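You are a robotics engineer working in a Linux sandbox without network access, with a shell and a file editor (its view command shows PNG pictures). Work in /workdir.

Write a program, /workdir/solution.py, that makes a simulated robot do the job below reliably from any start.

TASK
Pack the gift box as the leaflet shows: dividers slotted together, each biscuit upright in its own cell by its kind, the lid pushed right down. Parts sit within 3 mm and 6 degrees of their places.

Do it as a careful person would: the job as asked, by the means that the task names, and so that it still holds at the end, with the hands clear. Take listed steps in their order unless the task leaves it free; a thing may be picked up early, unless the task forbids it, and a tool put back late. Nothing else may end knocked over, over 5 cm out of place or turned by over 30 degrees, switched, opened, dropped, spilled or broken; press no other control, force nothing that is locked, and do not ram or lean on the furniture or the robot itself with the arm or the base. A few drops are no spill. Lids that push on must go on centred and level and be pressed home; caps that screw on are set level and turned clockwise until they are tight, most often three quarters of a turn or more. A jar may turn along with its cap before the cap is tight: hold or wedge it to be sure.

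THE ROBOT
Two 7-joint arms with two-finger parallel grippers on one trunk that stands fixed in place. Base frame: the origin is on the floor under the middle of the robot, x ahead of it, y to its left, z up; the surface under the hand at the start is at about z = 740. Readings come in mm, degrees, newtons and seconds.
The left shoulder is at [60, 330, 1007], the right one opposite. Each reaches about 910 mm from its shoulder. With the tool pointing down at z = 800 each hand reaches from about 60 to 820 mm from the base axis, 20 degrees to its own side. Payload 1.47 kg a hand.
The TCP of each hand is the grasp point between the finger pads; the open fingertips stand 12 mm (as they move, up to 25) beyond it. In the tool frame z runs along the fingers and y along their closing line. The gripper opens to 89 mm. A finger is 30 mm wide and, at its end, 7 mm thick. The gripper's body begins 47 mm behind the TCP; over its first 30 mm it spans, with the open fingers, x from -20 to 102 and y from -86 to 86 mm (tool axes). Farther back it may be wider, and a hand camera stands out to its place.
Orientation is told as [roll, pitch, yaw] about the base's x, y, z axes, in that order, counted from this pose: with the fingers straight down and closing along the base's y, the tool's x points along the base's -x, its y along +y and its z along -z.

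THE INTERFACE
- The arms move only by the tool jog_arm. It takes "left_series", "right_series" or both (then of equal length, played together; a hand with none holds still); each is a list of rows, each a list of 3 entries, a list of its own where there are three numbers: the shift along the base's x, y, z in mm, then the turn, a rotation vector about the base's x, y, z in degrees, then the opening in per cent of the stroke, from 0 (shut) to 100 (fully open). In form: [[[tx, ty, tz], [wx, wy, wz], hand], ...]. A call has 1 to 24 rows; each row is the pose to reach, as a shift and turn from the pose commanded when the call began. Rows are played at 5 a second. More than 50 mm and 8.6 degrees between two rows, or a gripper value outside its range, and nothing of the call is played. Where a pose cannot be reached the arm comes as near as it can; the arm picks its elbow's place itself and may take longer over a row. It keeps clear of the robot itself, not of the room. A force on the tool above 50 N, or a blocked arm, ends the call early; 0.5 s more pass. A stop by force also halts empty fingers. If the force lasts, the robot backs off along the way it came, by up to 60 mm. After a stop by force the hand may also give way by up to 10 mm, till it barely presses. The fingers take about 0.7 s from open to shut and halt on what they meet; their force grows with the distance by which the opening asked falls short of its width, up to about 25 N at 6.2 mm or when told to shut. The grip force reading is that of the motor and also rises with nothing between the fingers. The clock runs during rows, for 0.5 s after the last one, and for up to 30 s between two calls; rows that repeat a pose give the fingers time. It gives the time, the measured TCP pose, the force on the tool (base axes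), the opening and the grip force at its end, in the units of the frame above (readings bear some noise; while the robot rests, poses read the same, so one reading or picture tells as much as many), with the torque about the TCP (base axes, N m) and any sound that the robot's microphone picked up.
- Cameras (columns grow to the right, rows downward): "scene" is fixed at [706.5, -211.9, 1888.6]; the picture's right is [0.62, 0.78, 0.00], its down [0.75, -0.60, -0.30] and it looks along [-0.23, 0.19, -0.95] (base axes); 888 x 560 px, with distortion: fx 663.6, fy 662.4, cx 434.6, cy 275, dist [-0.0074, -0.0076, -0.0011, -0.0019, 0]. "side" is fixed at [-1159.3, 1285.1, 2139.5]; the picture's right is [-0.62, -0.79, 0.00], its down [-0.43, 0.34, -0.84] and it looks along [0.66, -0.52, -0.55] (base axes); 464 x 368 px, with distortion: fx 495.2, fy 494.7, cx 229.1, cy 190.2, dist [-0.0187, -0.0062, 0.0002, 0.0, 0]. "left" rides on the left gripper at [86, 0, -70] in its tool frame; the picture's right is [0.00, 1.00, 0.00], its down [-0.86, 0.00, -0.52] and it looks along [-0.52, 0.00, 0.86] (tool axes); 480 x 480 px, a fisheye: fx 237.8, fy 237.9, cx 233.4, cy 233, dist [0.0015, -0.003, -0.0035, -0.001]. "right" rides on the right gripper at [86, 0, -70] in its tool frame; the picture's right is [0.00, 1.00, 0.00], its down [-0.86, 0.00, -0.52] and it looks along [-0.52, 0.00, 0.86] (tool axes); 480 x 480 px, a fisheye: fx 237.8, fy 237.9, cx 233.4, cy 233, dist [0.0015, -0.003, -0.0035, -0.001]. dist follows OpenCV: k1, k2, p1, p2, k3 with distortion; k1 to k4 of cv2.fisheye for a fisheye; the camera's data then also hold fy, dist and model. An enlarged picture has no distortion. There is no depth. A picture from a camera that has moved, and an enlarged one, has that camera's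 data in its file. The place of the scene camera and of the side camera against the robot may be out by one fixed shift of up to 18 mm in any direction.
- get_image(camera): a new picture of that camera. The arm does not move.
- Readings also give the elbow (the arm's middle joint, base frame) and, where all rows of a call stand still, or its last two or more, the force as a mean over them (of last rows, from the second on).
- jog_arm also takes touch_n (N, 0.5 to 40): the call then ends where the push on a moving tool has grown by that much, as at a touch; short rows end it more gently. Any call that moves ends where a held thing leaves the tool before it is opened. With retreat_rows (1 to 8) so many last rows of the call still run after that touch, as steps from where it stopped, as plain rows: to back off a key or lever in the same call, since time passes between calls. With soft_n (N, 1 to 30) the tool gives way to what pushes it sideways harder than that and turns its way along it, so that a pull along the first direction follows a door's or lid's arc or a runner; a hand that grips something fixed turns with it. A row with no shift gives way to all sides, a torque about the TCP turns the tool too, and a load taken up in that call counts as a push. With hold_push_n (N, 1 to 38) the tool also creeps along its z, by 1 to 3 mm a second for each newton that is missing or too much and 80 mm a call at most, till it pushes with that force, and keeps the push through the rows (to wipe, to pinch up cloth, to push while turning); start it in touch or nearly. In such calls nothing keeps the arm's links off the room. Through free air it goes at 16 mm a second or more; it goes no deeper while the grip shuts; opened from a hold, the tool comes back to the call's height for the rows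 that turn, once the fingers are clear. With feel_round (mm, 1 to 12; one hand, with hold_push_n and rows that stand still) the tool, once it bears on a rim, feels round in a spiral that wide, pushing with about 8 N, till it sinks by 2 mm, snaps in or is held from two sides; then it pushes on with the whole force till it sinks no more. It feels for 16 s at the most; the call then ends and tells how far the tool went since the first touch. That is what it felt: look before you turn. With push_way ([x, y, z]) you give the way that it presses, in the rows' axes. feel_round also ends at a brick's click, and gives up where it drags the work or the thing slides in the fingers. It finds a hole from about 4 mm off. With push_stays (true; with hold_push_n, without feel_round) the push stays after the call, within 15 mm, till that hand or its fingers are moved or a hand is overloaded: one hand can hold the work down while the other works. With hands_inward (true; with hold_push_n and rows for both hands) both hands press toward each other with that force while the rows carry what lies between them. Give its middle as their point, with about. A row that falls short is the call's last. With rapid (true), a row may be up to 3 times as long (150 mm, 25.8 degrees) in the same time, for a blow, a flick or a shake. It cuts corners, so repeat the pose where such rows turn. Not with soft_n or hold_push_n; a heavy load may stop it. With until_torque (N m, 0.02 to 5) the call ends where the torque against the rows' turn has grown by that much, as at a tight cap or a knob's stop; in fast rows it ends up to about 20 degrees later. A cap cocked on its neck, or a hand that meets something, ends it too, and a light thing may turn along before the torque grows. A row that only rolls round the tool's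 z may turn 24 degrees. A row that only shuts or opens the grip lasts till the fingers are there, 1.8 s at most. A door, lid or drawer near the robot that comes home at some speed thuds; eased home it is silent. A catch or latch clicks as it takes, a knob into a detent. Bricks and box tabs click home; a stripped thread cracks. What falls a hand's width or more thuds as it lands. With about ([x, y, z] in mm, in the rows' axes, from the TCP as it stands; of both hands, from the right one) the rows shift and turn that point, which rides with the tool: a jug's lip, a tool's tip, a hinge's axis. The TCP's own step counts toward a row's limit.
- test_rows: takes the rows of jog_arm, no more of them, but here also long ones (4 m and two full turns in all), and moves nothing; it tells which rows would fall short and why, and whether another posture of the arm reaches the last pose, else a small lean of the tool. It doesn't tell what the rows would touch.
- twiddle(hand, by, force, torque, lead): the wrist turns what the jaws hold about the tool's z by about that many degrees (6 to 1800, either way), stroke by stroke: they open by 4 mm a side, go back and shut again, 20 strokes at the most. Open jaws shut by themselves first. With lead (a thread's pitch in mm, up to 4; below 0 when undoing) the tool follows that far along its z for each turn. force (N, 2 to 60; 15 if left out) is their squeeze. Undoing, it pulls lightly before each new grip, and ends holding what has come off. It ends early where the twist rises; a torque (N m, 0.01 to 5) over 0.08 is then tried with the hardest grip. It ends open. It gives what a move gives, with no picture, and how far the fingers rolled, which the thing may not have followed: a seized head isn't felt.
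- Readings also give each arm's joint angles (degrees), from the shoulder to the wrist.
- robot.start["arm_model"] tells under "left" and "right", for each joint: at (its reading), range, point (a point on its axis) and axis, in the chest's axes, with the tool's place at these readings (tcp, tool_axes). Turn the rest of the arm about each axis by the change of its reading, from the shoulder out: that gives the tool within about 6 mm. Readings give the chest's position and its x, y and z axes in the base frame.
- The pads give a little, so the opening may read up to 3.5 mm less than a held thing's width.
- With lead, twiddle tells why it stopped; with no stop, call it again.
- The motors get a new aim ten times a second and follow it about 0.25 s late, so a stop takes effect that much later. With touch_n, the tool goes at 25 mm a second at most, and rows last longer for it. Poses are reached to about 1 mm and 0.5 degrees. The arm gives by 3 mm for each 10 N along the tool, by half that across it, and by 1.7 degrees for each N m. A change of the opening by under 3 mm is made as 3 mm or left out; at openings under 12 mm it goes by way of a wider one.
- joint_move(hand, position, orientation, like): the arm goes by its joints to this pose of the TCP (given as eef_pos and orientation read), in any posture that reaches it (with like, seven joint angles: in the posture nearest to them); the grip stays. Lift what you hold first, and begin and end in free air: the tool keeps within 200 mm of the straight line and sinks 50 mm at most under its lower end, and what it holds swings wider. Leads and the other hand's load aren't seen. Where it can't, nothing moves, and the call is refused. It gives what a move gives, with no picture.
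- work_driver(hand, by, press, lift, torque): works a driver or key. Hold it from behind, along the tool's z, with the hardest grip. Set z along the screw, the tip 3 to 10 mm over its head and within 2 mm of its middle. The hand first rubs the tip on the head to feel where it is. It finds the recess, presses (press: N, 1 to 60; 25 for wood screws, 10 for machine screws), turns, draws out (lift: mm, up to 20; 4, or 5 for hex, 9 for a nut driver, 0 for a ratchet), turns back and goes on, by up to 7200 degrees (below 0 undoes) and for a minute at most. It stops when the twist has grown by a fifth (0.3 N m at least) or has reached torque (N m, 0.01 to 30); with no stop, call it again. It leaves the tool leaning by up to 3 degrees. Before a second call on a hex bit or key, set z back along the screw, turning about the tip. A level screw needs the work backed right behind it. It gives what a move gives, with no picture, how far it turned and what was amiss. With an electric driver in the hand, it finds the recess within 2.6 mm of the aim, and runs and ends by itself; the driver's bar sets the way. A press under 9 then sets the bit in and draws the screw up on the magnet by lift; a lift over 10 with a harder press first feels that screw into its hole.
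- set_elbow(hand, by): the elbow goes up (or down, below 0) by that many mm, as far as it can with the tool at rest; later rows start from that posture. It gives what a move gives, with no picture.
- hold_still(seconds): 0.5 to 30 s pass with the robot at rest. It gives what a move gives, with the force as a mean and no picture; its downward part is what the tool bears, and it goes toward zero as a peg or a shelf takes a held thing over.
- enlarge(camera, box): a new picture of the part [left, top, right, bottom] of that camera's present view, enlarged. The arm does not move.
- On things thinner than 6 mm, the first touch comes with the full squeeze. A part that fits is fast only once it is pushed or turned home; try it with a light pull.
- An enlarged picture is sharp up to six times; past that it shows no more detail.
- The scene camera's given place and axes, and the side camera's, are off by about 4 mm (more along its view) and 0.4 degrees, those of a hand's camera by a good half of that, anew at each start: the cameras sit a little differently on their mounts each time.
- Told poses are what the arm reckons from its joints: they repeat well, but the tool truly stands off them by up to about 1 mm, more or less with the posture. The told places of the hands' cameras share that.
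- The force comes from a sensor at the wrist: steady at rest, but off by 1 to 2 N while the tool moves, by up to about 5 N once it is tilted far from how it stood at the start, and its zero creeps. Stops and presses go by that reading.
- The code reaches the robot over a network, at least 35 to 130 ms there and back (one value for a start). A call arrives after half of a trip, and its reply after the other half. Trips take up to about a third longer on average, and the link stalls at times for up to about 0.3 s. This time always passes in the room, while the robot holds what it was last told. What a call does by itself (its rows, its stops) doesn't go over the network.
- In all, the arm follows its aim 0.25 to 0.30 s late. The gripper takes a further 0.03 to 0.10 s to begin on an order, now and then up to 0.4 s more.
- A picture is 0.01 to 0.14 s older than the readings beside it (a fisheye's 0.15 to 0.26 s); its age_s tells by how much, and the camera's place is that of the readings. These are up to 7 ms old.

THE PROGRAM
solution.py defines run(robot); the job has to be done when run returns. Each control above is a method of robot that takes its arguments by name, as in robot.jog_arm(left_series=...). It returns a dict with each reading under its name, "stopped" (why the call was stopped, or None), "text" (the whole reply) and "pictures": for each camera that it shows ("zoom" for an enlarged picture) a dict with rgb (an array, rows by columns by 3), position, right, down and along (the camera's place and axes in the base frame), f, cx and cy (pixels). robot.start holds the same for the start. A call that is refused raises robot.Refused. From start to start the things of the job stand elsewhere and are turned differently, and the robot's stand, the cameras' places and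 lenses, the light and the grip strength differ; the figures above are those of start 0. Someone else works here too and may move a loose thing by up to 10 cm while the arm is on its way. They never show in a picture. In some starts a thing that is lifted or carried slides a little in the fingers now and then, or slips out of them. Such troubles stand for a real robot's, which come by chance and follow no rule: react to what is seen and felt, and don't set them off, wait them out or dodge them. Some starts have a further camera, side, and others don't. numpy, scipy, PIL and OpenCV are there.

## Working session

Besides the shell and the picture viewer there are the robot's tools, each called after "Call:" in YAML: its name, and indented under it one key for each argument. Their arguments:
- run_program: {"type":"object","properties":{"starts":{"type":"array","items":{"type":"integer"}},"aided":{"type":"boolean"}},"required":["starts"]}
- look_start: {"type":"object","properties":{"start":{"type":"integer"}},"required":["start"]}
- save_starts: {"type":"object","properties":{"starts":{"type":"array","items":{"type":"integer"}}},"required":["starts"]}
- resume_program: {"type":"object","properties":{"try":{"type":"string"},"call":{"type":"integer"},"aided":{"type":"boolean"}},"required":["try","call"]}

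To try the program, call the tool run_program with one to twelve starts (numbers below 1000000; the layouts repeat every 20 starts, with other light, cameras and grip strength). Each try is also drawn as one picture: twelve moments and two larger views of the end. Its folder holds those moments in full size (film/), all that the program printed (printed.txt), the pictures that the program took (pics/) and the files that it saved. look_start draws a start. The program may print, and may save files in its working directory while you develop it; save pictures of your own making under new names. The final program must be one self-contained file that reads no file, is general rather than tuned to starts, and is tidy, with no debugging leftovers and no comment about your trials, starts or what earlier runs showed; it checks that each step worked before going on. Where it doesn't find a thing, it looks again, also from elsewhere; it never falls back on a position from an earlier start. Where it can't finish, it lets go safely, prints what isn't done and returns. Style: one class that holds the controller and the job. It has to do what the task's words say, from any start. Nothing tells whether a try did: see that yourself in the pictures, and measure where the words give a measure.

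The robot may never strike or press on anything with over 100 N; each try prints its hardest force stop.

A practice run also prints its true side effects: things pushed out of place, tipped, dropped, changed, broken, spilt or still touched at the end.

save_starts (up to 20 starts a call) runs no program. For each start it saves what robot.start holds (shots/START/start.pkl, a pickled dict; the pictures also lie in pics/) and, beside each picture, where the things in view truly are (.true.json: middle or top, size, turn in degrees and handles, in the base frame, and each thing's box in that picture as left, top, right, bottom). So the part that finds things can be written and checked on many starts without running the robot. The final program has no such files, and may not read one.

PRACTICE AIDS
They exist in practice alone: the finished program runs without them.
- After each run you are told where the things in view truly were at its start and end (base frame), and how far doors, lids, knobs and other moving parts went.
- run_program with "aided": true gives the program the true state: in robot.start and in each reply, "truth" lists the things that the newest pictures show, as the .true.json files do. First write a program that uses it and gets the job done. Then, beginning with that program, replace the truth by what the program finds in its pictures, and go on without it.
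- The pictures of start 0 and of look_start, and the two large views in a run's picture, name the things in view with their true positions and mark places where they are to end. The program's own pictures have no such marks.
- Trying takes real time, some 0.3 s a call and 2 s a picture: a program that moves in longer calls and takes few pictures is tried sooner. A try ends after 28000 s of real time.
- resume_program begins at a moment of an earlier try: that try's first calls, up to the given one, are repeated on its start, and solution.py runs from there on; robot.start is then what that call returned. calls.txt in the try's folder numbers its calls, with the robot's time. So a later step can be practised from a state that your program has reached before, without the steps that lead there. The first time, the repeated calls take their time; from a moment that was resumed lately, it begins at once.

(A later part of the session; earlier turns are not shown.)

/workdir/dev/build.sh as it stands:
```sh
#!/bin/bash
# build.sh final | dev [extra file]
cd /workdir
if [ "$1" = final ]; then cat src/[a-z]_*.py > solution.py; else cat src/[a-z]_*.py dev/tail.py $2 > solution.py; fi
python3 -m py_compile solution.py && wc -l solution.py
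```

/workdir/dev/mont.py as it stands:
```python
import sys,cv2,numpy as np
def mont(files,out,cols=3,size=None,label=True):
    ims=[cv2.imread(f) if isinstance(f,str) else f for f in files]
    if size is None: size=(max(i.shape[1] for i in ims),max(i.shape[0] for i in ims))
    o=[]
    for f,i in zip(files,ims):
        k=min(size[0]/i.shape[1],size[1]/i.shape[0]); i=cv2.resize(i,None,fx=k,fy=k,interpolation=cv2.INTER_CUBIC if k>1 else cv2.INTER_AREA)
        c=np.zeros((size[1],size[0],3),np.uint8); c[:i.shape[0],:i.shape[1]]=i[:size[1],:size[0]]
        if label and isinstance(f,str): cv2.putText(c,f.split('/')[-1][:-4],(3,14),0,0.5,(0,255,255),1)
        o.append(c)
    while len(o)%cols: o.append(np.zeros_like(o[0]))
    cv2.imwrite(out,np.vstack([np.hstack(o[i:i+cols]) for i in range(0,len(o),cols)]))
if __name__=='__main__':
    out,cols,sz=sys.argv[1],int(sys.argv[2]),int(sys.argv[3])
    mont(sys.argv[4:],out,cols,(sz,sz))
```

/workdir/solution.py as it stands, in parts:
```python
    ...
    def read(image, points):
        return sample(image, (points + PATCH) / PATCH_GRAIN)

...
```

```bash
cd /workdir && sed -n 1,380p src/g_packer.py
```

```text
# ---------------------------------------------------------------- the job

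CARRY = 842.0  # the TCP's height at which a held part clears all that lies about
HIGH = 1060.0  # the TCP's height for looking round, above the leaflet
SEATED = FLOOR + BISCUIT_HALF_HEIGHT  # the height of a packed biscuit's middle
MEETING = (400, 0, 980)  # where a part goes from one hand to the other
STATIONS = {'left': [(470, 300, 90), (600, 400, 60), (340, 420, 110), (500, 120, 90), (680, 260, 60)],
            'right': [(420, -270, -90), (540, -330, -90), (480, 20, -90), (330, -380, -110), (330, -120, -60)]}

# Grips: the tool's pose in the frame of the part that it holds.
DIVIDER_GRIP = pose((0, 0, 17), TOOL_DOWN)
LID_GRIP = pose((0, 0, 51), TOOL_DOWN)
BISCUIT_GRIP = pose((0, 0, 21), TOOL_DOWN)
CUP_GRIP = twist(about_x=180) @ pose((0, 0, 21), TOOL_DOWN)
FLANK_GRIP = twist(about_y=-90) @ pose((0, 0, 17), TOOL_DOWN)


class Packer:
    """Drives the two arms through the job."""

    def __init__(self, robot):
        self.robot = robot
        self.now = robot.start
        self.opening = {hand: STROKE for hand in SIDE}
        self.mount = {hand: np.eye(4) for hand in SIDE}
        self.source = None  # the tool's pose when it took up the present part
        self.box = None
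        self.leaflet = np.zeros((0, 3))
        self.slots = []  # the dividers that are in, in the box's frame
        self.vacated = []  # the places from which biscuits were taken
        self.misses = []  # the places where a part could not be measured or taken
        self.empty = [(kind, cell) for kind, cells in CELLS.items() for cell in cells]
        self.to_do = ['dividers', 'biscuits', 'lid']

    def pack(self):
        try:
            self.get_ready()
            for step in (self.pack_dividers, self.pack_biscuits, self.pack_lid):
                step()
                self.to_do.pop(0)
        except (RuntimeError, self.robot.Refused) as trouble:
            print(f'Not done: {", ".join(self.to_do)} ({trouble}).')
        for hand in SIDE:
            with suppress(RuntimeError, self.robot.Refused):
                self.put_back(hand)
                self.park(hand)

    # ------------------------------------------------------------ moving

    def tool(self, hand):
        turn = Rotation.from_euler('xyz', self.now[hand + '_orientation'], degrees=True)
        return pose(self.now[hand + '_eef_pos'], turn.as_matrix() @ TOOL_DOWN)

    def width(self, hand):
        return self.now[hand + '_grip_width']

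    def holds(self, hand, force=2):
        return self.width(hand) > self.opening[hand] + 1.2 and self.now[hand + '_gripper_force'] > force

    def play(self, hand, poses, **options):
        """Runs the tool through these poses; False if it was stopped or fell short."""
        start = self.tool(hand)
        for first in range(0, len(poses), 24):
            batch = poses[first:first + 24]
            rows = [[(goal[:3, 3] - start[:3, 3]).tolist(), turn_between(start, goal).tolist(),
                     100 * self.opening[hand] / STROKE] for goal in batch]
            self.now = self.robot.jog_arm(**{hand + '_series': rows}, **options)
            start = batch[-1]
            if self.now['stopped'] or not near(self.tool(hand), start, 6, 3):
                return False
        return True

    def way(self, hand, goal, step=45):
        return sweep(hand, self.tool(hand), goal, self.now[hand + '_joint angles'][6], step)

    def move(self, hand, goal, step=45, **options):
        return self.play(hand, self.way(hand, goal, step) + [goal], **options)

    def feel(self, hand, goal, force=4):
        """Moves slowly; False if it touched something on the way."""
        return self.move(hand, goal, 4, touch_n=force)

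    def close_in(self, hand, goal):
        """Goes to a grip along the tool's axis, feeling the last of the way."""
        return self.move(hand, goal @ twist(z=-22)) and self.feel(hand, goal)

    def grip(self, hand, opening):
        self.opening[hand] = opening
        self.play(hand, [self.tool(hand)])

    def pinch(self, hand, width):
        """Closes by small steps on a frail thing of about this width, till it is held with 5 to 15 N."""
        for opening in width + np.array([3, -2, -5, -8, -11, -14]):
            self.grip(hand, opening)
            if self.holds(hand, 5):
                return True
        return False

    def clamp(self, hand, least, most):
        """Shuts the fingers on a firm thing; if its width isn't between these, they open again."""
        opening = self.opening[hand]
        self.grip(hand, 0)
        if self.holds(hand) and least < self.width(hand) < most:
            return True
        self.grip(hand, opening)
        return False

    def rise(self, hand, height=CARRY):
        below = height - self.tool(hand)[2, 3]
        return below < 3 or self.move(hand, raised(self.tool(hand), below), 25)

    def travel(self, hand, goal):
        """Goes to a pose over the things on the table and round the leaflet. False if its load fell."""
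        loaded, other = self.holds(hand), self.tool(OTHER[hand])
        if other[1, 3] * SIDE[hand] > -330 or other[2, 3] < 980:
            self.park(OTHER[hand])
        for _ in range(3):
            arrived = (self.rise(hand, min(CARRY, goal[2, 3]))
                       and all(self.move(hand, stop) for stop in self.stops(hand, goal)))
            if loaded and not self.holds(hand):
                return False
            if arrived:
                return True
            self.rise(hand, 930)
            self.lift_elbow(hand, self.tool(hand))
        raise RuntimeError(f'the {hand} hand cannot get to {goal[:3, 3].round()}')

    def stops(self, hand, goal):
        gaps = [clearance(stop, 60, self.leaflet) for stop in [self.tool(hand)] + self.way(hand, goal, 25)]
        if min(gaps) >= min(25, gaps[0] - 1, gaps[-1] - 1):
            return [goal]
        front = self.leaflet[:, 0].min() - 110
        return [level(min(front - stop[0, 3], 0), 0, 0) @ stop for stop in (self.tool(hand), goal)] + [goal]

    def park(self, hand):
        self.rise(hand)
        for stop in self.stops(hand, downward(360, 400 * SIDE[hand], 1020, 90 * SIDE[hand])):
            self.move(hand, stop)

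    def lift_elbow(self, hand, goal):
        """Goes to a pose by the joints, into the posture with the elbow up. False if it can't."""
        like = [-SIDE[hand] * azimuth(hand, goal[:3, 3]), -10, 0, 125, 0, 70, wrist_angle(hand, goal)]
        turn = Rotation.from_matrix(goal[:3, :3] @ TOOL_DOWN).as_euler('xyz', degrees=True)
        try:
            self.now = self.robot.joint_move(hand=hand, position=goal[:3, 3].tolist(), orientation=turn.tolist(),
                                             like=[float(angle) for angle in like])
        except self.robot.Refused:
            return False
        return True

    def effort(self, hand, tool):
        """What it costs the arm to take a pose: near its limits a lot, else the turn of its wrist."""
        wrist = wrist_angle(hand, tool)
        return (10 * max(abs(wrist) - 155, 0) + abs(wrist - self.now[hand + '_joint angles'][6]) / 60
                + overreach(hand, raised(tool, max(CARRY - tool[2, 3], 0))) + cramp(hand, tool) / 3)

    def awkwardness(self, hand, tool, opening, obstacles=()):
        """What speaks against a pose: the arm's effort, and how near the hand comes to things."""
        return (self.effort(hand, tool) - min(clearance(tool, opening, np.vstack([self.leaflet, *obstacles])), 14)
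                - min(clearance(tool, opening, self.leaflet), 40) / 5)

    def easiest(self, hand, poses, opening, obstacles=()):
        return min(poses, key=lambda tool: self.awkwardness(hand, tool, opening, obstacles))

    def either_way(self, hand, frame, grip):
        """A part's frame, or that turned by half a turn, whichever the hand can better hold it in."""
        return self.easiest(hand, [frame @ level(0, 0, 0, turn) @ grip for turn in (0, 180)], 30) @ inverse(grip)

    def lift(self, hand, part, height=CARRY):
        """Lifts a gripped part; returns its frame in the tool's, or None if it stayed behind or fell."""
        self.source = self.tool(hand)
        held = inverse(self.source) @ part
        held[1, 3] = 0
        return held if self.rise(hand, height) and self.holds(hand) else None

    def put_back(self, hand, place=None):
        """Sets down what the hand holds at this place or else where it came from, or as near there as it gets."""
        if self.holds(hand):
            goal = self.source if place is None else pose(place + 25 * UP, self.source[:3, :3])
            with suppress(RuntimeError):
                self.travel(hand, raised(goal, 50))
        if self.holds(hand):
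            self.feel(hand, raised(self.tool(hand), TABLE - self.tool(hand)[2, 3]))
            self.grip(hand, self.width(hand) + 12)
            self.rise(hand)

    def meet(self, giver, held, grips, opening):
        """Holds a part out, and brings the other hand before it for one of these grips; returns that grip."""
        taker, side = OTHER[giver], SIDE[giver]
        lean = angle_between(UP, (held @ grips[0])[:3, 2]) / 2
        wanted = twist(about_x=side * lean)[:3, :3] @ -UP
        offers = [level(*MEETING) @ twist(about_x=-side * lean) @ downward(0, 0, 0, yaw) @ level(*-held[:3, 3])
                  for yaw in (0, 90, 180, 270)]

        def cost(choice):
            offer, grip = choice
            take = offer @ held @ grip
            return (10 * angle_between(take[:3, 2], wanted) + abs(wrist_angle(giver, offer)) + abs(wrist_angle(taker, take))
                    + 3 * abs(grip[0, 3]) - 40 * min(clearance(take, opening, hand_points(offer, self.width(giver))), 15))

        offer, grip = min(product(offers, grips), key=cost)
        self.opening[taker] = opening
        stops = [downward(*offer[:3, 3], tool_yaw(tool)) for tool in (self.tool(giver), offer)]
        if not (all(self.travel(giver, stop) for stop in stops) and self.move(giver, offer)):
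            return None
        before = offer @ held @ grip @ twist(z=-45)
        ready = self.move(taker, before @ twist(z=-90)) and self.move(taker, before)
        return grip if ready and self.holds(giver) else None

    def pass_over(self, giver, part, gripped):
        """Ends a meeting: the giver lets go if the other hand has the part. Returns its frame in that tool's."""
        taker = OTHER[giver]
        held = inverse(self.tool(taker)) @ part
        held[1, 3] = 0
        leaver = giver if gripped else taker
        self.grip(leaver, self.width(leaver) + 16)
        self.move(leaver, self.tool(leaver) @ twist(z=-120), 25)
        self.park(leaver)
        return held if self.holds(taker) else None

    # ------------------------------------------------------------ looking

    def look(self, hand):
        picture = self.robot.get_image(camera=hand)['pictures'][hand]
        return make_view(picture, self.tool(hand), self.width(hand), self.mount[hand])

    def look_from(self, hand, goal):
        """A view from this pose, or from as near it as the arm's reach and the leaflet allow."""
        for _ in range(15):
            outward = unit((goal[:3, 3] - SHOULDER[hand]) * (1, 1, 0)) * 10
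            if cramp(hand, goal):
                goal = level(*outward) @ goal
            elif overreach(hand, goal) or clearance(goal, 60, self.leaflet) < 20:
                goal = level(*-outward) @ goal
        with suppress(RuntimeError):
            self.travel(hand, goal)
        return self.look(hand)

    def look_down(self, hand, x, y, yaw):
        """A view from high above a place. The elbow wanders as the arm works; here it is put up again."""
        goal = downward(x, y, HIGH, yaw) @ twist(-CAMERA_PLACE[0])
        view = self.look_from(hand, goal)
        if abs(self.now[hand + '_joint angles'][2]) > 20:
            self.lift_elbow(hand, view.tool)
        return view

    def find(self, name, first, seek):
        """Looks over the table till seek gives a part; the longer it takes, the more doubtful a one will do.

        Returns the hand to take it with, and the part."""
        found = []
        stations = [(hand, station) for hand in (first, OTHER[first]) for station in STATIONS[hand]]
        for count, (hand, station) in enumerate(stations):
            for part in seek(self.look_down(hand, *station)):
                part.doubt += self.missed(part.place)
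                found.append(part)
            best = min(found, key=lambda part: part.doubt, default=None)
            if best is not None and best.doubt < 0.4 + 0.4 * count:
                return first if best.place[1] * SIDE[first] > -120 else OTHER[first], best
        raise RuntimeError(f'{name} is not to be seen')

    def missed(self, place):
        return sum(apart(place, miss) < 18 for miss in self.misses)

    def lies_free(self, view, place):
        """Whether a place is on the table, and neither in the box nor on the leaflet."""
        return place[0] > 170 and not within(self.box, BOX, place) and not covers(self.leaflet, view.eye, place)

    def look_over(self, hand, place, height):
        """A view from nearly straight above a place in the box."""
        poses = [downward(*place[:2], height, heading(self.box) + turn) @ twist(-55) for turn in (0, 90, 180, 270)]
        return self.look_from(hand, self.easiest(hand, poses, 50))

    def get_ready(self):
        for hand in ('right', 'left'):
            for x, y, z, yaw in ((400, 350, 1020, 90), (450, 330, 1060, 60), (400, 400, 1060, 130)):
                if self.lift_elbow(hand, downward(x, y * SIDE[hand], z, yaw * SIDE[hand])):
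                    break
        views = [self.look_down('left', 500, 230, 90), self.look_down('right', 500, 40, -90)]
        self.find_box('right', views[-1])
        leaflet = seek_leaflet(views, self.box)
        if leaflet is not None:
            self.leaflet = leaflet
        for hand in ('left', 'right'):
            self.calibrate(hand)

    def find_box(self, hand, view=None, load=None):
        """Finds the box in this view or else from other places; load is the frame of a lid in the hand."""
        places = [(480, 40), (480, 170 * SIDE[hand]), (480, -130 * SIDE[hand]), (350, 40), (600, 40)]
        for view in chain([view] if view else [], (self.look_down(hand, *place, 90 * SIDE[hand]) for place in places)):
            if load is not None:
                hide_lid(view, view.tool @ load)
            box = seek_frame(view, lid=False)
            if box is not None:
                turn = heading(box) if self.box is None else heading(self.box) + wrap(heading(box) - heading(self.box), 180)
                self.box = level(box[0, 3], box[1, 3], TABLE, turn)
                return
        raise RuntimeError('the box is not to be seen')

    def see_box(self, hand, view):
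        """Measures the box anew. False if it has been moved, and had to be found again."""
        box = fit_shape([view], BOX_SHAPE, self.box, (10, 10, 0, 0, 0, 5))
        if box is None:
            self.find_box(hand, view)
            return False
        stayed = apart(box[:3, 3], self.box[:3, 3]) < 5
        self.box = box
        return stayed

    def view_box(self, hand, spot=(0, 0), height=930):
        """A view from above a spot of the box, with the box measured in it."""
        for _ in range(4):
            view = self.look_over(hand, apply(self.box, (*spot, 0)), height)
            if self.see_box(hand, view):
                return view
        raise RuntimeError('the box cannot be measured')

    def calibrate(self, hand):
        """Measures how the camera sits on the hand, by spinning it over the box at two heights."""
        for _ in range(4):
            x, y = self.box[:2, 3]
            views = [self.look_from(hand, downward(x, y, height, azimuth(hand, (x, y)) + 180 + SIDE[hand] * wrist))
                     for wrist, height in ((-135, 960), (-45, 865), (45, 960), (135, 865))]
            mount, box, share = fit_mount(views, self.box)
            if share > 0.6:
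                self.mount[hand], self.box = mount, box
                return
            self.find_box(hand)
        raise RuntimeError(f'the {hand} camera cannot be measured')

    # ------------------------------------------------------------ dividers

    def pack_dividers(self):
        for length, x, y, turn in DIVIDERS:
            slot = level(x, y, FLOOR - TABLE + DIVIDER_HEIGHT / 2, turn)
            for attempt in range(10):
                stray = self.stray_divider('right', length) if attempt else None
                hand, strip = ('right', stray) if stray else self.find_divider(length)
                hand, held = self.fetch_divider(hand, length, strip)
                if held is not None and self.insert_divider(hand, length, held, slot):
                    break
                self.misses.append(strip.place)
                for arm in SIDE:
                    self.put_back(arm)
            else:
                raise RuntimeError('a divider does not go in')
            self.slots.append(slot)
            self.misses.clear()

    def find_divider(self, length):
        """A loose divider of this length; standing ones come first, which leaves room round a fallen one."""
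        def seek(view):
            lid = seek_frame(view, True, TRAY)
            for strip in seek_dividers(view, length):
                ribbon = lid is not None and lies_along(strip.frame, lid @ level(0, 0, 0, 90), 14)
                strip.doubt = ramp(strip.score, 0.9, 0.55) + 0.5 * strip.breadth ** 2 + 2 * ribbon
                if self.lies_free(view, strip.place):
                    yield strip

        return self.find('a divider', 'right', seek)

    def stray_divider(self, hand, length):
        """A divider that has fallen into the box or onto it, or None."""
        self.opening[hand] = 20
        for strip in seek_dividers(self.view_box(hand), length):
            over = within(self.box, BOX, apply(strip.frame, np.outer((-0.5, 0, 0.5), X * length))).any()
            packed = strip.breadth < 0.7 and any(lies_along(strip.frame, self.box @ slot, 14) for slot in self.slots)
            if over and not packed and strip.score > 0.7 and self.missed(strip.place) < 4:
                return strip
        return None

    def fetch_divider(self, hand, length, strip):
        """Takes a divider by its top edge. Returns the hand that has it, and its frame in that tool's or None."""
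        self.opening[hand] = 20
        rough = self.either_way(hand, strip.frame, DIVIDER_GRIP)
        views = [self.look_from(hand, rough @ DIVIDER_GRIP @ twist(-60, aside, -85)) for aside in (75, -75, 0)]
        frame = size_up_divider(views, length, rough)
        if frame is None:
```

```bash
cd /workdir && sed -n 381,742p src/g_packer.py
```

```text
            return hand, None
        if angle_between(frame[:3, 2], UP) < 25:
            return hand, self.take_divider(hand, frame)
        held = self.scoop_divider(hand, length, frame, self.missed(strip.place))
        return (hand, None) if held is None else (OTHER[hand], self.turn_divider(hand, length, held))

    def take_divider(self, hand, frame):
        """Takes a standing divider by its faces, as low down as the fingers get."""
        grip = frame @ DIVIDER_GRIP
        self.travel(hand, grip @ twist(z=-40))
        if not self.close_in(hand, grip):
            self.move(hand, self.tool(hand) @ twist(z=-1.5))
        if not (near(self.tool(hand), grip, 12, 3) and self.clamp(hand, 1, 4.5)):
            return None
        return self.lift(hand, pose(frame[:3, 3], self.tool(hand)[:3, :3] @ TOOL_DOWN))

    def scoop_divider(self, hand, length, frame, skip):
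        """Takes a fallen divider by its edges, near an end; skip passes over so many of the best grips."""
        across = unit(np.cross(UP, frame[:3, 0]))
        bed = pose(frame[:3, 3], np.column_stack([frame[:3, 0], across, np.cross(frame[:3, 0], across)]))
        _, wide, low = np.abs(bed[:3, :3].T @ frame[:3, :3]) @ (0, DIVIDER_THICKNESS, DIVIDER_HEIGHT)
        opening = self.opening[hand] = wide + 8
        walls = [rim_points(self.box, BOX, (10, 25, BOX[2]))]
        grips = [self.easiest(hand, [bed @ downward(side * x, 0, fingertip(opening) - low / 2 - 3, yaw) for yaw in (0, 180)], opening)
                 for x in (length / 2 - 22, 32, length / 2 - 6) for side in (1, -1)]
        grips.sort(key=lambda tool: self.awkwardness(hand, tool, opening, walls) // 8)
        for grip in np.roll(grips, -skip, 0):
            self.travel(hand, grip @ twist(z=-45))
            if not self.close_in(hand, grip):
                self.move(hand, self.tool(hand) @ twist(z=-0.5))
            if near(self.tool(hand), grip, 7, 3):
                break
        else:
            return None
        if not self.clamp(hand, 1, 27):
            return None
        if self.width(hand) < 8:
            if frame[2, 2] > 0:
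                self.grip(hand, 10)
                return None
            frame = raised(bed, (DIVIDER_HEIGHT - low) / 2) @ twist(about_x=180)
        return self.lift(hand, frame)

    def turn_divider(self, giver, length, held):
        """The other hand takes over a divider by its top edge; returns its frame in that tool's, or None."""
        taker = OTHER[giver]
        grip = self.meet(giver, held, [level(x, 0, 0, yaw) @ DIVIDER_GRIP for x in (0, 51, -51) for yaw in (0, 180)], 20)
        part, gripped = self.tool(giver) @ held, False
        if grip is not None:
            views = []
            for aside in (55, -55, 0):
                self.move(taker, part @ grip @ twist(-40, aside, -85))
                views.append(self.look(taker))
            seen = size_up_divider(views, length, part)
            if seen is not None and near(seen, part, 20, 40):
                part = seen
                gripped = (self.move(taker, part @ grip @ twist(z=-45)) and self.close_in(taker, part @ grip)
                           and self.clamp(taker, 1, 4.5))
        return self.pass_over(giver, part, gripped)

    def insert_divider(self, hand, length, held, slot):
        """Puts a held divider into its slot in the box and makes sure that it is there. False if it isn't."""
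        for _ in range(4):
            goal = self.either_way(hand, self.box @ slot, inverse(held))
            turned = inverse(self.box) @ goal
            if not self.travel(hand, raised(goal, BOX[2] + 16) @ inverse(held)):
                break
            view = self.look(hand)
            if not self.see_box(hand, view):
                continue
            frame = fit_shape([view], plate(length), view.tool @ held, (3, 0.5, 0, 0, 0, 0.3))
            if frame is not None:
                held = inverse(view.tool) @ frame
            if self.holds(hand) and self.lower_divider(hand, length, held, self.box @ turned):
                self.grip(hand, 16)
                return self.check_divider(hand, length, turned)
            if not self.holds(hand):
                break
        return False

    def lower_divider(self, hand, length, held, goal):
        """Dips one end under the rim first, sets it near the wall and then brings the rest down level."""
        rim, dip, foot = RIM - FLOOR, np.degrees(12 / length), level(0, 0, -DIVIDER_HEIGHT / 2)
        stages = [(-2, rim + 14, dip), (-2, rim + 10, dip), (-2, rim + 6, dip), (-2, rim + 2.5, dip), (0.5, rim + 2, dip),
                  (0.5, rim - 1, dip * 2 / 3), (0.5, rim - 4, dip / 3), (0.5, rim - 7, 0)]
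        stages += [(0, height, 0) for height in np.arange(rim - 11, -7, -3.5)]
        self.play(hand, [goal @ foot @ twist(x, 0, z, 0, pitch) @ inverse(held @ foot) for x, z, pitch in stages], touch_n=5)
        if not self.holds(hand) or (self.tool(hand) @ held @ foot)[2, 3] > FLOOR + 9:
            return False
        self.feel(hand, raised(self.tool(hand), -3), 5)
        return True

    def check_divider(self, hand, length, slot):
        """Makes sure by oblique views that a divider is down in its slot, and presses it down if it isn't."""
        over = raised(self.box @ slot @ DIVIDER_GRIP, 65)
        for aside in (80, -80, 60, -60):
            view = self.look_from(hand, over @ twist(-30, aside))
            self.see_box(hand, view)
            goal = self.box @ slot
            frame = fit_shape([view], plate(length), goal, (0, 2, 0, 0, 0, 1), (5, 3))
            ends = np.outer((-0.5, 0.5), X * length)
            if frame is not None and np.abs(apply(inverse(goal) @ frame, ends)[:, 1]).max() < 2.5:
                return True
            if aside == -80:
                self.grip(hand, 0)
                for x in (0, length / 2 - 25, 25 - length / 2):
                    top = goal @ downward(x, 0, DIVIDER_HEIGHT / 2 + fingertip(0), 0)
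                    self.travel(hand, raised(top, 45))
                    self.feel(hand, raised(top, -4), 8)
        return False

    # ------------------------------------------------------------ biscuits

    def pack_biscuits(self):
        before = self.view_box('left'), self.box
        for _ in range(26):
            kind, cell = self.empty[0]
            hand, rough = self.find_biscuit(kind)
            hand, held = self.fetch_biscuit(hand, kind, rough)
            if held is None:
                self.misses.append(rough.place)
            else:
                self.place_biscuit(hand, cell, held)
            for arm in SIDE:
                self.put_back(arm)
            view = self.view_box('left')
            filled = [(kind, cell) for sort, cell in self.empty
                      if sort == kind and seated_biscuit([view], kind, self.middle(cell)) is not None]
            if filled:
                self.empty.remove(filled[0])
                self.misses.clear()
                before = view, self.box
            else:
                self.clear_box('left', before, view)
            if not self.empty:
                return self.centre_biscuits('left')
        raise RuntimeError(f'{len(self.empty)} cells are still empty')

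    def middle(self, cell):
        return apply(self.box, (*cell, SEATED - TABLE))

    def find_biscuit(self, kind):
        """A loose biscuit of this kind or else one that hides its kind."""
        def seek(view):
            patches = [(sort, place) for sort, place in seek_biscuits(view) if self.lies_free(view, place)]
            for sort, place in sorted(patches, key=lambda patch: (patch[0] is None, apart(patch[1], view.eye))):
                biscuit = size_up_biscuit([view], sort, place) if sort in (kind, None) else None
                if biscuit is not None:
                    ray = biscuit.place - view.eye
                    biscuit.place = view.eye + ray * (TRAY + 14 - view.eye[2]) / ray[2]
                    biscuit.doubt = 0.6 * (sort is None) + ramp(biscuit.score, 0.55, 0.25)
                    biscuit.others = [other for _, other in patches if apart(other, place) > 30]
                    yield biscuit
                    if biscuit.doubt < 0.3:
                        return

        return self.find(f'a {kind} biscuit', 'left', seek)

    def fetch_biscuit(self, hand, kind, rough):
        """Takes a biscuit by its top. Returns the hand that has it, and its frame in that tool's or None."""
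        biscuit = self.measure_biscuit(hand, rough)
        if biscuit is None:
            return hand, None
        grip = self.best_grip(hand, biscuit)
        if clearance(grip, 50, self.obstacles(biscuit)) < 0 and self.vacated:
            self.shift_biscuit(hand, biscuit)
            return hand, None
        held = self.take_biscuit(hand, biscuit, grip, 58 if clearance(grip, 58, self.obstacles(biscuit)) > 1 else 50)
        if held is None or biscuit.axis[2] > 0.7:
            return hand, held
        return OTHER[hand], self.turn_biscuit(hand, held, kind)

    def obstacles(self, biscuit):
        """Points on what stands round a biscuit: the box's walls, the table and other biscuits."""
        table = [(*biscuit.place[:2] + way * radius, TABLE - 2) for way in AROUND[::2] for radius in (25, 50, 75)]
        return np.vstack([rim_points(self.box, BOX - wall, (15, 30, BOX[2])) for wall in (0, WALL)] + [table]
                         + [other + np.pad(AROUND[::2] * 20, ((0, 0), (0, 1))) for other in biscuit.others])

    def best_grip(self, hand, biscuit):
        """The tool's pose for taking a biscuit; for one far away the tool leans."""
        frame = standing_on(biscuit.place, biscuit.axis)
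        if abs(biscuit.axis[2]) <= 0.7:
            flank = min((frame @ level(0, 0, 0, yaw) for yaw in range(0, 360, 2)), key=lambda frame: frame[2, 0])
            back = np.clip(angle_between(biscuit.axis, UP) - 90, -15, 35)
            return flank @ twist(about_y=back) @ FLANK_GRIP
        grip, obstacles = BISCUIT_GRIP if biscuit.axis[2] > 0 else CUP_GRIP, [self.obstacles(biscuit)]
        for lean in (0, 15, 30, 45):
            leaned = twist(about_y=lean * np.sign(biscuit.axis[2])) @ grip
            best = self.easiest(hand, [frame @ level(0, 0, 0, yaw) @ leaned for yaw in range(0, 360, 10)], 58, obstacles)
            if not overreach(hand, raised(best, 70)):
                break
        return best

    def measure_biscuit(self, hand, rough):
        """Looks at a biscuit from close by and from three sides; returns its pose, or None."""
        self.opening[hand] = 58
        over = raised(self.best_grip(hand, SimpleNamespace(place=rough.place, axis=UP, others=rough.others)), 50)
        views = [self.look_from(hand, over @ twist(*aside)) for aside in ((0, 90, -10), (0, -90, -10), (0, 0, 0))]
        biscuit = size_up_biscuit(views, rough.kind, rough.place)
        if biscuit is not None:
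            biscuit.others = rough.others
        return biscuit

    def take_biscuit(self, hand, biscuit, grip, opening):
        """Takes a biscuit with this grip; returns its frame in the tool's, or None."""
        self.opening[hand] = opening
        self.travel(hand, grip @ twist(z=-45))
        if not (self.close_in(hand, grip) and self.pinch(hand, 40)):
            self.grip(hand, opening)
            return None
        across = self.tool(hand)[:3, 1]
        axis = unit(biscuit.axis - across * (across @ biscuit.axis))
        held = self.lift(hand, pose(biscuit.place, np.column_stack([np.cross(across, axis), across, axis])))
        if held is not None and biscuit.place[2] > TRAY + 13 and not within(self.box, BOX, biscuit.place, 60):
            self.vacated.append(biscuit.place)
        return held

    def shift_biscuit(self, hand, biscuit):
        """Takes a biscuit out of a tight spot, any way that the fingers fit, and sets it down where there is room."""
        tips = max(biscuit.place[2] - 5, FLOOR + DIVIDER_HEIGHT + 1.5 if within(self.box, BOX, biscuit.place) else 0)
        shifts = [downward(*biscuit.place[:2], tips + fingertip(48), heading(self.box) + yaw) @ twist(x, y)
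                  for yaw in range(0, 360, 30) for x in (0, -6, 6) for y in (0, -2, 2, -4, 4, -6, 6)]
        obstacles = self.obstacles(biscuit)
        grip = min(shifts, key=lambda tool: self.effort(hand, tool) / 10 + apart(tool[:3, 3], biscuit.place) / 3
                   - min(clearance(tool, 48, obstacles), 2.5))
        room = max(self.vacated, key=lambda place: min([apart(place, other) for other in biscuit.others] + [70]))
        if self.take_biscuit(hand, biscuit, grip, 48) is not None:
            self.put_back(hand, room)

    def clear_box(self, hand, before, view):
        """Takes out a biscuit that has fallen into the box since an earlier view of it."""
        for _ in range(5):
            place = seek_change(before, (view, self.box))
            if place is None:
                return
            biscuit = self.measure_biscuit(hand, SimpleNamespace(kind=None, place=place, others=[]))
            if biscuit is not None and biscuit.place[2] > SEATED - 3:
                self.shift_biscuit(hand, biscuit)
            view = self.view_box(hand)
        raise RuntimeError('a biscuit has fallen into the box and does not come out')

    def turn_biscuit(self, giver, held, kind):
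        """The other hand takes over a biscuit by its top, if it is of this kind; returns its frame in that tool's."""
        taker = OTHER[giver]
        grip = self.meet(giver, held, [level(0, 0, 0, yaw) @ BISCUIT_GRIP for yaw in (90, 270)], 58)
        part, gripped = self.tool(giver) @ held, False
        if grip is not None:
            view = self.look(taker)
            fits = [fit_biscuit([view], sort, part[:3, 3], part[:3, 2], np.diag([2, 2, 0]) @ part[:3, :3].T, 0)
                    for sort in CELLS]
            seen = max(fits, key=lambda biscuit: biscuit.score)
            if seen.score > 0.3 and seen.kind == kind:
                part[:3, 3] = seen.place
                gripped = self.close_in(taker, part @ grip) and self.pinch(taker, 40)
        return self.pass_over(giver, part, gripped)

    def place_biscuit(self, hand, cell, held):
        """Lowers a biscuit into a cell, as far as the fingers can go, and lets it go."""
        at_end, at_side = abs(cell[0]) > 60, abs(cell[1]) > 30
        turns = (0, 90, 180, 270) if at_end == at_side else (0, 180) if at_end else (90, 270)
        tips = apply(inverse(held), [(x, 0, fingertip(self.width(hand))) for x in (15, -15)])[:, 2].min()
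        height = (RIM if at_end and at_side else FLOOR + DIVIDER_HEIGHT) + 1.5 - tips
        for _ in range(3):
            goal = self.easiest(hand, [self.box @ level(*cell, height - TABLE, turn) @ inverse(held) for turn in turns], 50)
            turned = inverse(self.box) @ goal
            if not self.travel(hand, raised(goal, SEATED + 55 - height)):
                return
            view = self.look(hand)
            cv2.fillConvexPoly(view.free, cv2.convexHull(np.int32(project(view, apply(view.tool @ held, SKIN * 1.15)))), 0)
            if self.see_box(hand, view):
                goal = self.box @ turned
                if self.holds(hand) and self.move(hand, raised(goal, SEATED + 46 - height)) and self.feel(hand, goal):
                    self.grip(hand, 47)
                self.rise(hand)
                return

    def centre_biscuits(self, hand):
        """Measures the biscuits row by row, and draws each that is off to the middle of its cell."""
        self.opening[hand] = 0
        for x in (-76.5, -25.5, 25.5, 76.5):
            row = [(kind, cell) for kind in CELLS for cell in CELLS[kind] if cell[0] == x]
            for limit in (1.4, 1.6, 1.8, 2, 2.2):
                views = [self.view_box(hand, (x, y), 870) for y in (35, -35)]
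                box = fit_shape(views, BOX_SHAPE, self.box, (10, 10, 0, 0, 0, 5))
                self.box = self.box if box is None else box
                places = [(seated_biscuit(views, kind, self.middle(cell)), self.middle(cell)) for kind, cell in row]
                off = [(place, middle) for place, middle in places if place is None or apart(place, middle) > limit]
                for place, middle in off:
                    self.drag_biscuit(hand, middle if place is None else place, middle)
                if not off:
                    break
            else:
                print('Not done: a biscuit may be off the middle of its cell.')

    def drag_biscuit(self, hand, place, goal):
        """Rests the shut fingertips lightly on a biscuit's top and slides it to the goal."""
        top = downward(*place[:2], SEATED + BISCUIT_HALF_HEIGHT + fingertip(0), tool_yaw(self.tool(hand)))
        self.travel(hand, raised(top, 25))
        if self.feel(hand, raised(top, 2.5), 3):
            self.play(hand, [self.tool(hand)] * 4, hold_push_n=3)
            start = self.tool(hand)
            self.play(hand, [level(*(goal - place) * share) @ start for share in (0.25, 0.5, 0.75, 1, 1)], hold_push_n=3)
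        self.move(hand, raised(self.tool(hand), 25), 6)

    # ------------------------------------------------------------ lid

    def pack_lid(self):
        self.opening['right'] = 40
        self.view_box('right')
        for _ in range(7):
            hand, lid = self.find('the lid', 'right', self.seek_lid)
            held = self.take_lid(hand, lid.frame)
            if held is not None and self.put_lid_on(hand, held):
                return
            self.put_back(hand)
        raise RuntimeError('the lid does not go on')

    @staticmethod
    def seek_lid(view):
        for base in (TRAY, RIM - 15, RIM):
            frame = seek_frame(view, True, base)
            if frame is not None:
                return [SimpleNamespace(frame=frame, place=frame[:3, 3], doubt=0)]
        return []

    def take_lid(self, hand, rough):
        """Takes the lid by its bow; returns its frame in the tool's, or None."""
        self.opening[hand] = 40
        lid = self.measure_lid(hand, self.either_way(hand, rough, LID_GRIP))
        if lid is None or not (self.close_in(hand, lid @ LID_GRIP) and self.clamp(hand, 12, 24)):
            return None
        return self.lift(hand, lid, max(CARRY + 15, self.tool(hand)[2, 3] + 35))

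    def measure_lid(self, hand, lid):
        views = [self.look_from(hand, lid @ LID_GRIP @ twist(x, 0, z)) for x, z in ((-60, -110), (0, -45))]
        return fit_shape(views, LID_SHAPE, lid, (10, 10, 5, 2, 2, 5))

    def put_lid_on(self, hand, held):
        """Sets the lid on the box and presses it home. False if it fell, or doesn't sit afterwards."""
        for _ in range(4):
            goal = self.either_way(hand, self.box @ level(0, 0, BOX[2] + 2.5 - LID[2]), inverse(held))
            if not self.travel(hand, raised(goal, 45) @ inverse(held)):
                return False
            view = self.look(hand)
            lid = fit_shape([view], LID_SHAPE, view.tool @ held, (3, 1, 3, 0.3, 2, 1))
            if lid is not None:
                held = inverse(view.tool) @ lid
            self.move(hand, raised(goal, 28) @ inverse(held), 20)
            touched = not self.feel(hand, raised(goal, -9) @ inverse(held), 5)
            if not self.holds(hand):
                return False
            if touched and (self.tool(hand) @ held)[2, 3] < goal[2, 3] + 6:
                self.feel(hand, raised(self.tool(hand), -8), 12)
                self.grip(hand, 40)
                lid = self.measure_lid(hand, goal)
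                return lid is not None and near(lid, goal, 5, 2) and lid[2, 3] < goal[2, 3] + 2.5
            self.find_box(hand, load=held)
        return False


def run(robot):
    Packer(robot).pack()
```

```bash
cd /workdir && cat dev/lab.py dev/x_drops.py dev/s2.py dev/u4.py; ls runs | tail -30
```

```text
import glob,pickle,sys,time
sys.path.insert(0,'/workdir/dev')
from mont import mont
for f in sorted(glob.glob('/workdir/src/[a-f]_*.py')): exec(compile(open(f).read(),f,'exec'),globals())
np.set_printoptions(suppress=True,precision=2,linewidth=220)
def rundir(s): return sorted(glob.glob(f'/workdir/runs/*_start{s}'))[-1]
def loadv(f,mount=np.eye(4)):
    d=pickle.load(open(f if f.endswith('.pkl') else f+'.pkl','rb')); h=d['hand']; n=d['now']
    T=pose(n[h+'_eef_pos'],Rotation.from_euler('xyz',n[h+'_orientation'],degrees=True).as_matrix()@TOOL_DOWN)
    v=make_view(d['pic'],T,n[h+'_grip_width'],d.get('mount',mount)); v.truth=d.get('truth'); v.hand=h; v.now=n
    return v
def coll(s,name): return loadv(glob.glob(f'/workdir/runs/01[012]_start{s}')[0]+'/'+name)
def bgr(v,g=0.8): return np.clip(255*(v.rgb[:,:,::-1]/255.)**g,0,255).astype(np.uint8).copy()
def show(ims,cols,size=None): mont(ims,'/workdir/v/m.png',cols,size)
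def dots(im,uv,col,k=1,r=1):
    for p in np.reshape(uv,(-1,2)): cv2.circle(im,(int((p[0]+.5)*k*16-8),int((p[1]+.5)*k*16-8)),int(r*16),col,-1,cv2.LINE_AA,4)
def label(im,t): cv2.putText(im,str(t),(3,13),0,0.45,(0,255,255),1); return im
def overlay(v,form,frame,k=1,reach=3):
    im=cv2.resize(bgr(v),None,fx=k,fy=k,interpolation=cv2.INTER_CUBIC)
    P=np.array([q[0] for q in form.outline(apply(inverse(frame),v.eye))]); dots(im,project(v,apply(frame,P)),(255,0,0),k,0.8)
    t=trace(v,form,frame,reach)
    if len(t.rays): dots(im,project(v,v.eye+100*t.rays@v.camera[:3,:3].T),(0,255,0),k,0.8)
    return im
def old(f,T=None,w=38,mount=np.eye(4)):
    d=pickle.load(open(f+'.pkl','rb')); pic=list(d['pictures'].values())[0]
    R=Rotation.from_matrix(np.column_stack([pic['right'],pic['down'],pic['along']])).as_matrix()
    v=make_view(pic,pose(pic['position'],R)@inverse(pose(CAMERA_PLACE,CAMERA_AXES)),w,mount); v.truth=d.get('truth'); return v
def patch(v,c,half=40,g=0.4):
    a=unit(np.subtract(c,v.eye)); r=unit(np.cross(v.camera[:3,1],a)); d=np.cross(a,r)
    s=np.arange(-half,half,g); return sample(v.rgb,project(v,np.array(c)+s[None,:,None]*r+s[:,None,None]*d))

def L(d,n): return loadv(f'{rundir(d) if "_" not in str(d) else "/workdir/runs/"+d}/v{n}')


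_BOXES = [(531,58),(475,105),(475,91),(484,-52),(452,55),(512,45),(503,29),(506,16),(430,90),(572,84),(581,-1),(535,14),(485,6),(423,53),(553,107),(537,-21),(538,48),(485,-59),(477,-34),(506,102)]
def _layout(p):
    c = [t['centre'] for t in p.now['truth'] if t['name'] == 'gift box'][0]
    return int(np.argmin([apart(c, b) for b in _BOXES]))
def _drop_on_way(p, hand, goal, share, step=45):
    start = p.tool(hand); poses = p.way(hand, goal, step)[:23]; poses.append(poses[-1])
    k = int(round(share * (len(poses) - 2)))
    rows = [[(g[:3, 3] - start[:3, 3]).tolist(), turn_between(start, g).tolist(), 100 * (p.opening[hand] if i < k else p.width(hand) + 7) / STROKE] for i, g in enumerate(poses)]
    p.opening[hand] = p.width(hand) + 7
    p.now = p.robot.jog_arm(**{hand + '_series': rows})
def _truth(p): return p.robot.pic.get('truth') or []
def _round(p, hand, c, tag):
    p.opening[hand] = 50
    yaw = 90 * SIDE[hand]
    ns = []
    for dx, dy, z in ((0, 0, 110), (90, 0, 110), (-90, 0, 110), (0, 70, 100)):
        v = p.look_from(hand, downward(c[0], c[1], c[2] + z, yaw) @ twist(-70 + dy, dx)); ns.append(v.n)
    _log('DATA', tag, ns)
def _moved(before, after, word):
    best = None
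    for t in after:
        if word in t['name']:
            d = min([np.linalg.norm(np.subtract(t['centre'], b['centre'])) + abs(t['tilt'] - b['tilt']) for b in before if b['name'] == t['name']] or [0])
            if best is None or d > best[0]: best = (d, t)
    return best
def run(robot):
    p = _new(robot); n = _layout(p); rnd = np.random.default_rng(n)
    _log('LAYOUT', n)
    try:
        if n in (15, 17, 2, 10): return p.pack()
        p.get_ready()
        if n in (7, 8, 11, 13):
            todo = DIVIDERS
            if n in (11, 13):
                for length, x, y, turn in DIVIDERS[:2]:
                    p.insert_divider('right', length, p.fetch_divider('right', length), level(x, y, 4, turn))
                todo = DIVIDERS[2:]
            shares = {7: (0.4, -1, 0.7, 0.1, -1), 8: (-1, 0.9, -1, 0.5, 0.2), 11: (1, -1, 0.8), 13: (0.85, 0.3, 1)}[n]
            for (length, x, y, turn), share in zip(todo, shares):
                try: held = p.fetch_divider('right', length)
                except RuntimeError: continue
                if held is None: continue
                p.look('right'); before = _truth(p); src = p.source
                if share < 0:
                    p.move('right', raised(src, 15)); _drop_on_way(p, 'right', raised(src, 60), 0.6, 25)
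                else:
                    goal = p.either_way('right', p.box @ level(x, y, 4, turn), inverse(held))
                    _drop_on_way(p, 'right', raised(goal, BOX[2] + 16) @ inverse(held), share)
                c = p.tool('right')[:3, 3] if share > 0.6 or share < 0 else (src[:3, 3] + p.tool('right')[:3, 3]) / 2
                v = p.look_down('right', c[0], c[1], -90)
                m = _moved(before, _truth(p), 'divider'); _log('DROP', v.n, m)
                _round(p, 'right', m[1]['centre'], 'divider %d' % length)
            return
        p.pack_dividers()
        for k in range(9):
            kind, cell = p.empty[0]
            hand, b = p.find_biscuit(kind); b = p.measure_biscuit(hand, b); held = b and p.take_biscuit(hand, b)
            if held is None: continue
            if k < (4 if n in (0, 1) else 3):
                p.place_biscuit(hand, cell, held); v = p.view_box(hand); p.seated(v, kind, cell); p.empty.pop(0); continue
            p.empty.pop(0)
            spot = apply(p.box, (rnd.uniform(-80, 80), rnd.uniform(-50, 50), 0))
            goal = downward(spot[0], spot[1], 836, tool_yaw(p.tool(hand)) + rnd.uniform(-40, 40))
            if k % 2:
                p.travel(hand, goal); p.look(hand); before = _truth(p); _drop_on_way(p, hand, raised(goal, 50), 0.5, 25)
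            else:
                p.travel(hand, level(0, 140, 0) @ goal); p.look(hand); before = _truth(p); _drop_on_way(p, hand, level(0, -30, 0) @ goal, 0.6)
            v = p.view_box(hand)
            m = _moved(before, _truth(p), 'biscuit'); _log('DROP', v.n, kind, m)
            _round(p, hand, m[1]['centre'] if m[0] > 10 else spot + (0, 0, 25), 'biscuit ' + kind)
    except Exception: _tb.print_exc(); _log(_tb.format_exc())
exec(open('/workdir/dev/lab.py').read())
ims=[]
for a in sys.argv[2:]:
    d,ns=a.split(':')
    for n in ns.split(','):
        v=loadv(f'{rundir(d) if "_" not in d else "/workdir/runs/"+d}/v{n}'); ims.append(label(bgr(v)[:370],d+':'+n))
show(ims,int(sys.argv[1]))
exec(open('/workdir/dev/lab.py').read())
def offsets(v,box):
    tb=[t for t in v.truth if t['name']=='gift box'][0]
    D=[t for t in v.truth if 'divider' in t['name']]
    c=np.mean([tb['centre'][:2]]+[t['centre'][:2] for t in D],0)
    TB=level(*c,740,heading(box)); out={}
    for t in v.truth:
        if 'bisc' in t['name'] and within(TB,BOX,t['centre']) and t['centre'][2]<765:
            p=apply(inverse(TB),t['centre'])[:2]; k,cell=min([(k,c) for k in CELLS for c in CELLS[k]],key=lambda c:apart(c[1],p))
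            out[k,cell]=p-cell
    return out
if __name__=='__main__':
  for r,ns in (('022_start75',range(133,144)),('021_start46',range(118,140)),('020_start53',range(1,30)),('019_start41',range(95,125))):
    for n in ns:
        try: v=L(r,n)
        except Exception: continue
        d=pickle.load(open(f'runs/{r}/v{n}.pkl','rb'))
        if not v.truth or v.eye[2]>1010 or apart(v.eye,d['box'][:3,3])>90: continue
        box=fit_shape([v],BOX_SHAPE,d['box'],(10,10,0,0,0,5))
        if box is None: continue
        o=offsets(v,box)
        if len(o)<9: continue
        s=''
        for (k,c),e in o.items():
            if v.eye[2]<960 and abs(apply(inverse(box),v.eye)[0]-c[0])<40:
                b=fit_biscuit([v],k,apply(box,(*c,20)),UP,np.diag([2.5,2.5,0]),0,6); m=apply(inverse(box),b.place)[:2]-c
                s+=' %s[%.1f %.1f]'%(k[0],*(m-e))
        print(r[-2:],n,'true off',np.sort([np.hypot(*e) for e in o.values()]).round(1)[::-1][:6],'meas err',s)
014_start40
014_start43
015_start43
016_start43
017_start43
018_start43
019_start41
019_start44
019_start45
019_start47
019_start48
019_start51
019_start53
019_start56
020_start53
021_start44
021_start46
021_start56
022_start60
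022_start61
022_start62
022_start63
022_start65
022_start67
022_start68
022_start70
022_start71
022_start73
022_start75
022_start77
```

```bash
cd /workdir && cat > dev/names.py <<'E'
import ast,builtins,symtable,sys,re
src=open('/workdir/solution.py').read()
top=symtable.symtable(src,'s','exec')
G={s.get_name() for s in top.get_symbols() if s.is_assigned() or s.is_imported() or s.is_namespace()}|set(dir(builtins))
def walk(t):
    for s in t.get_symbols():
        if s.is_global() and s.is_referenced() and s.get_name() not in G: print('undefined',t.get_name(),s.get_name())
        if t.get_type()=='function' and s.is_local() and s.is_assigned() and not s.is_referenced() and not s.is_parameter() and s.get_name()!='_' and not any(s.get_name() in [x.get_name() for x in c.get_symbols()] for c in t.get_children()): print('unused local',t.get_name(),s.get_name())
    for c in t.get_children(): walk(c)
walk(top)
tree=ast.parse(src)
cls=[n for n in tree.body if isinstance(n,ast.ClassDef) and n.name=='Packer'][0]
M={n.name:n for n in cls.body if isinstance(n,ast.FunctionDef)}
A={n.attr for n in ast.walk(cls) if isinstance(n,ast.Attribute) and isinstance(n.value,ast.Name) and n.value.id=='self' and isinstance(n.ctx,ast.Store)}
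F={n.name:n for n in tree.body if isinstance(n,ast.FunctionDef)}
for n in ast.walk(tree):
    if isinstance(n,ast.Attribute) and isinstance(n.value,ast.Name) and n.value.id=='self' and n.attr not in M and n.attr not in A: print('no attr',n.attr,n.lineno)
    if isinstance(n,ast.Call):
        f=None;k=0
        if isinstance(n.func,ast.Attribute) and isinstance(n.func.value,ast.Name) and n.func.value.id=='self' and n.func.attr in M: f=M[n.func.attr];k=0 if f.decorator_list else 1
        elif isinstance(n.func,ast.Name) and n.func.id in F: f=F[n.func.id]
        if f and not any(isinstance(a,ast.Starred) for a in n.args) and not f.args.vararg:
            mx=len(f.args.args)-k; mn=mx-len(f.args.defaults)
            if not mn<=len(n.args)+len([w for w in n.keywords if w.arg in [a.arg for a in f.args.args]])<=mx: print('arity',f.name,n.lineno)
for name in list(M)+[g for g in G if g not in dir(builtins)]:
    if len(re.findall(r'\b'+name+r'\b',src))<2 and name!='run' and not name.startswith('__'): print('unused',name)
print('longest line',max(map(len,src.split('\n'))))
E
dev/build.sh final && python3 dev/names.py; cp solution.py /tmp/final_v4.py; grep -n "seat\|LAYOUT" runs/022_start62/log.txt | tail -5; ls runs/022_start62 | head -30 | tr '\n' ' '
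```

```text
1435 solution.py
unused local hand_points shares
unused local make_view side
unused local make_view part
unused local trace lines
unused local fit_shape reach
unused local errors moved
unused local fit_mount reach
unused local errors mount
unused local errors frame
unused local blobs labels
unused local blobs stats
unused local face_on smooth
unused local seated_biscuit top
unused local seek_dividers pieces
unused local slot_depth spots
unused local slot_depth side
unused local slot_depth x
unused local stops front
unused local calibrate x
unused local calibrate y
unused local scoop_divider x
unused local scoop_divider side
unused local best_grip leaned
unused local measure_biscuit over
unused local shift_biscuit tips
unused local turn_biscuit view
unused local centre_biscuits x
unused local centre_biscuits limit
unused local drag_biscuit start
unused CAMERA_AXES
longest line 134
1:   0.0 LAYOUT 2
calls.txt film film.png log.txt pics printed.txt solution.py v1.pkl v10.pkl v100.pkl v101.pkl v102.pkl v103.pkl v104.pkl v105.pkl v106.pkl v107.pkl v108.pkl v109.pkl v11.pkl v110.pkl v111.pkl v112.pkl v113.pkl v114.pkl v115.pkl v116.pkl v117.pkl v118.pkl v119.pkl 
```

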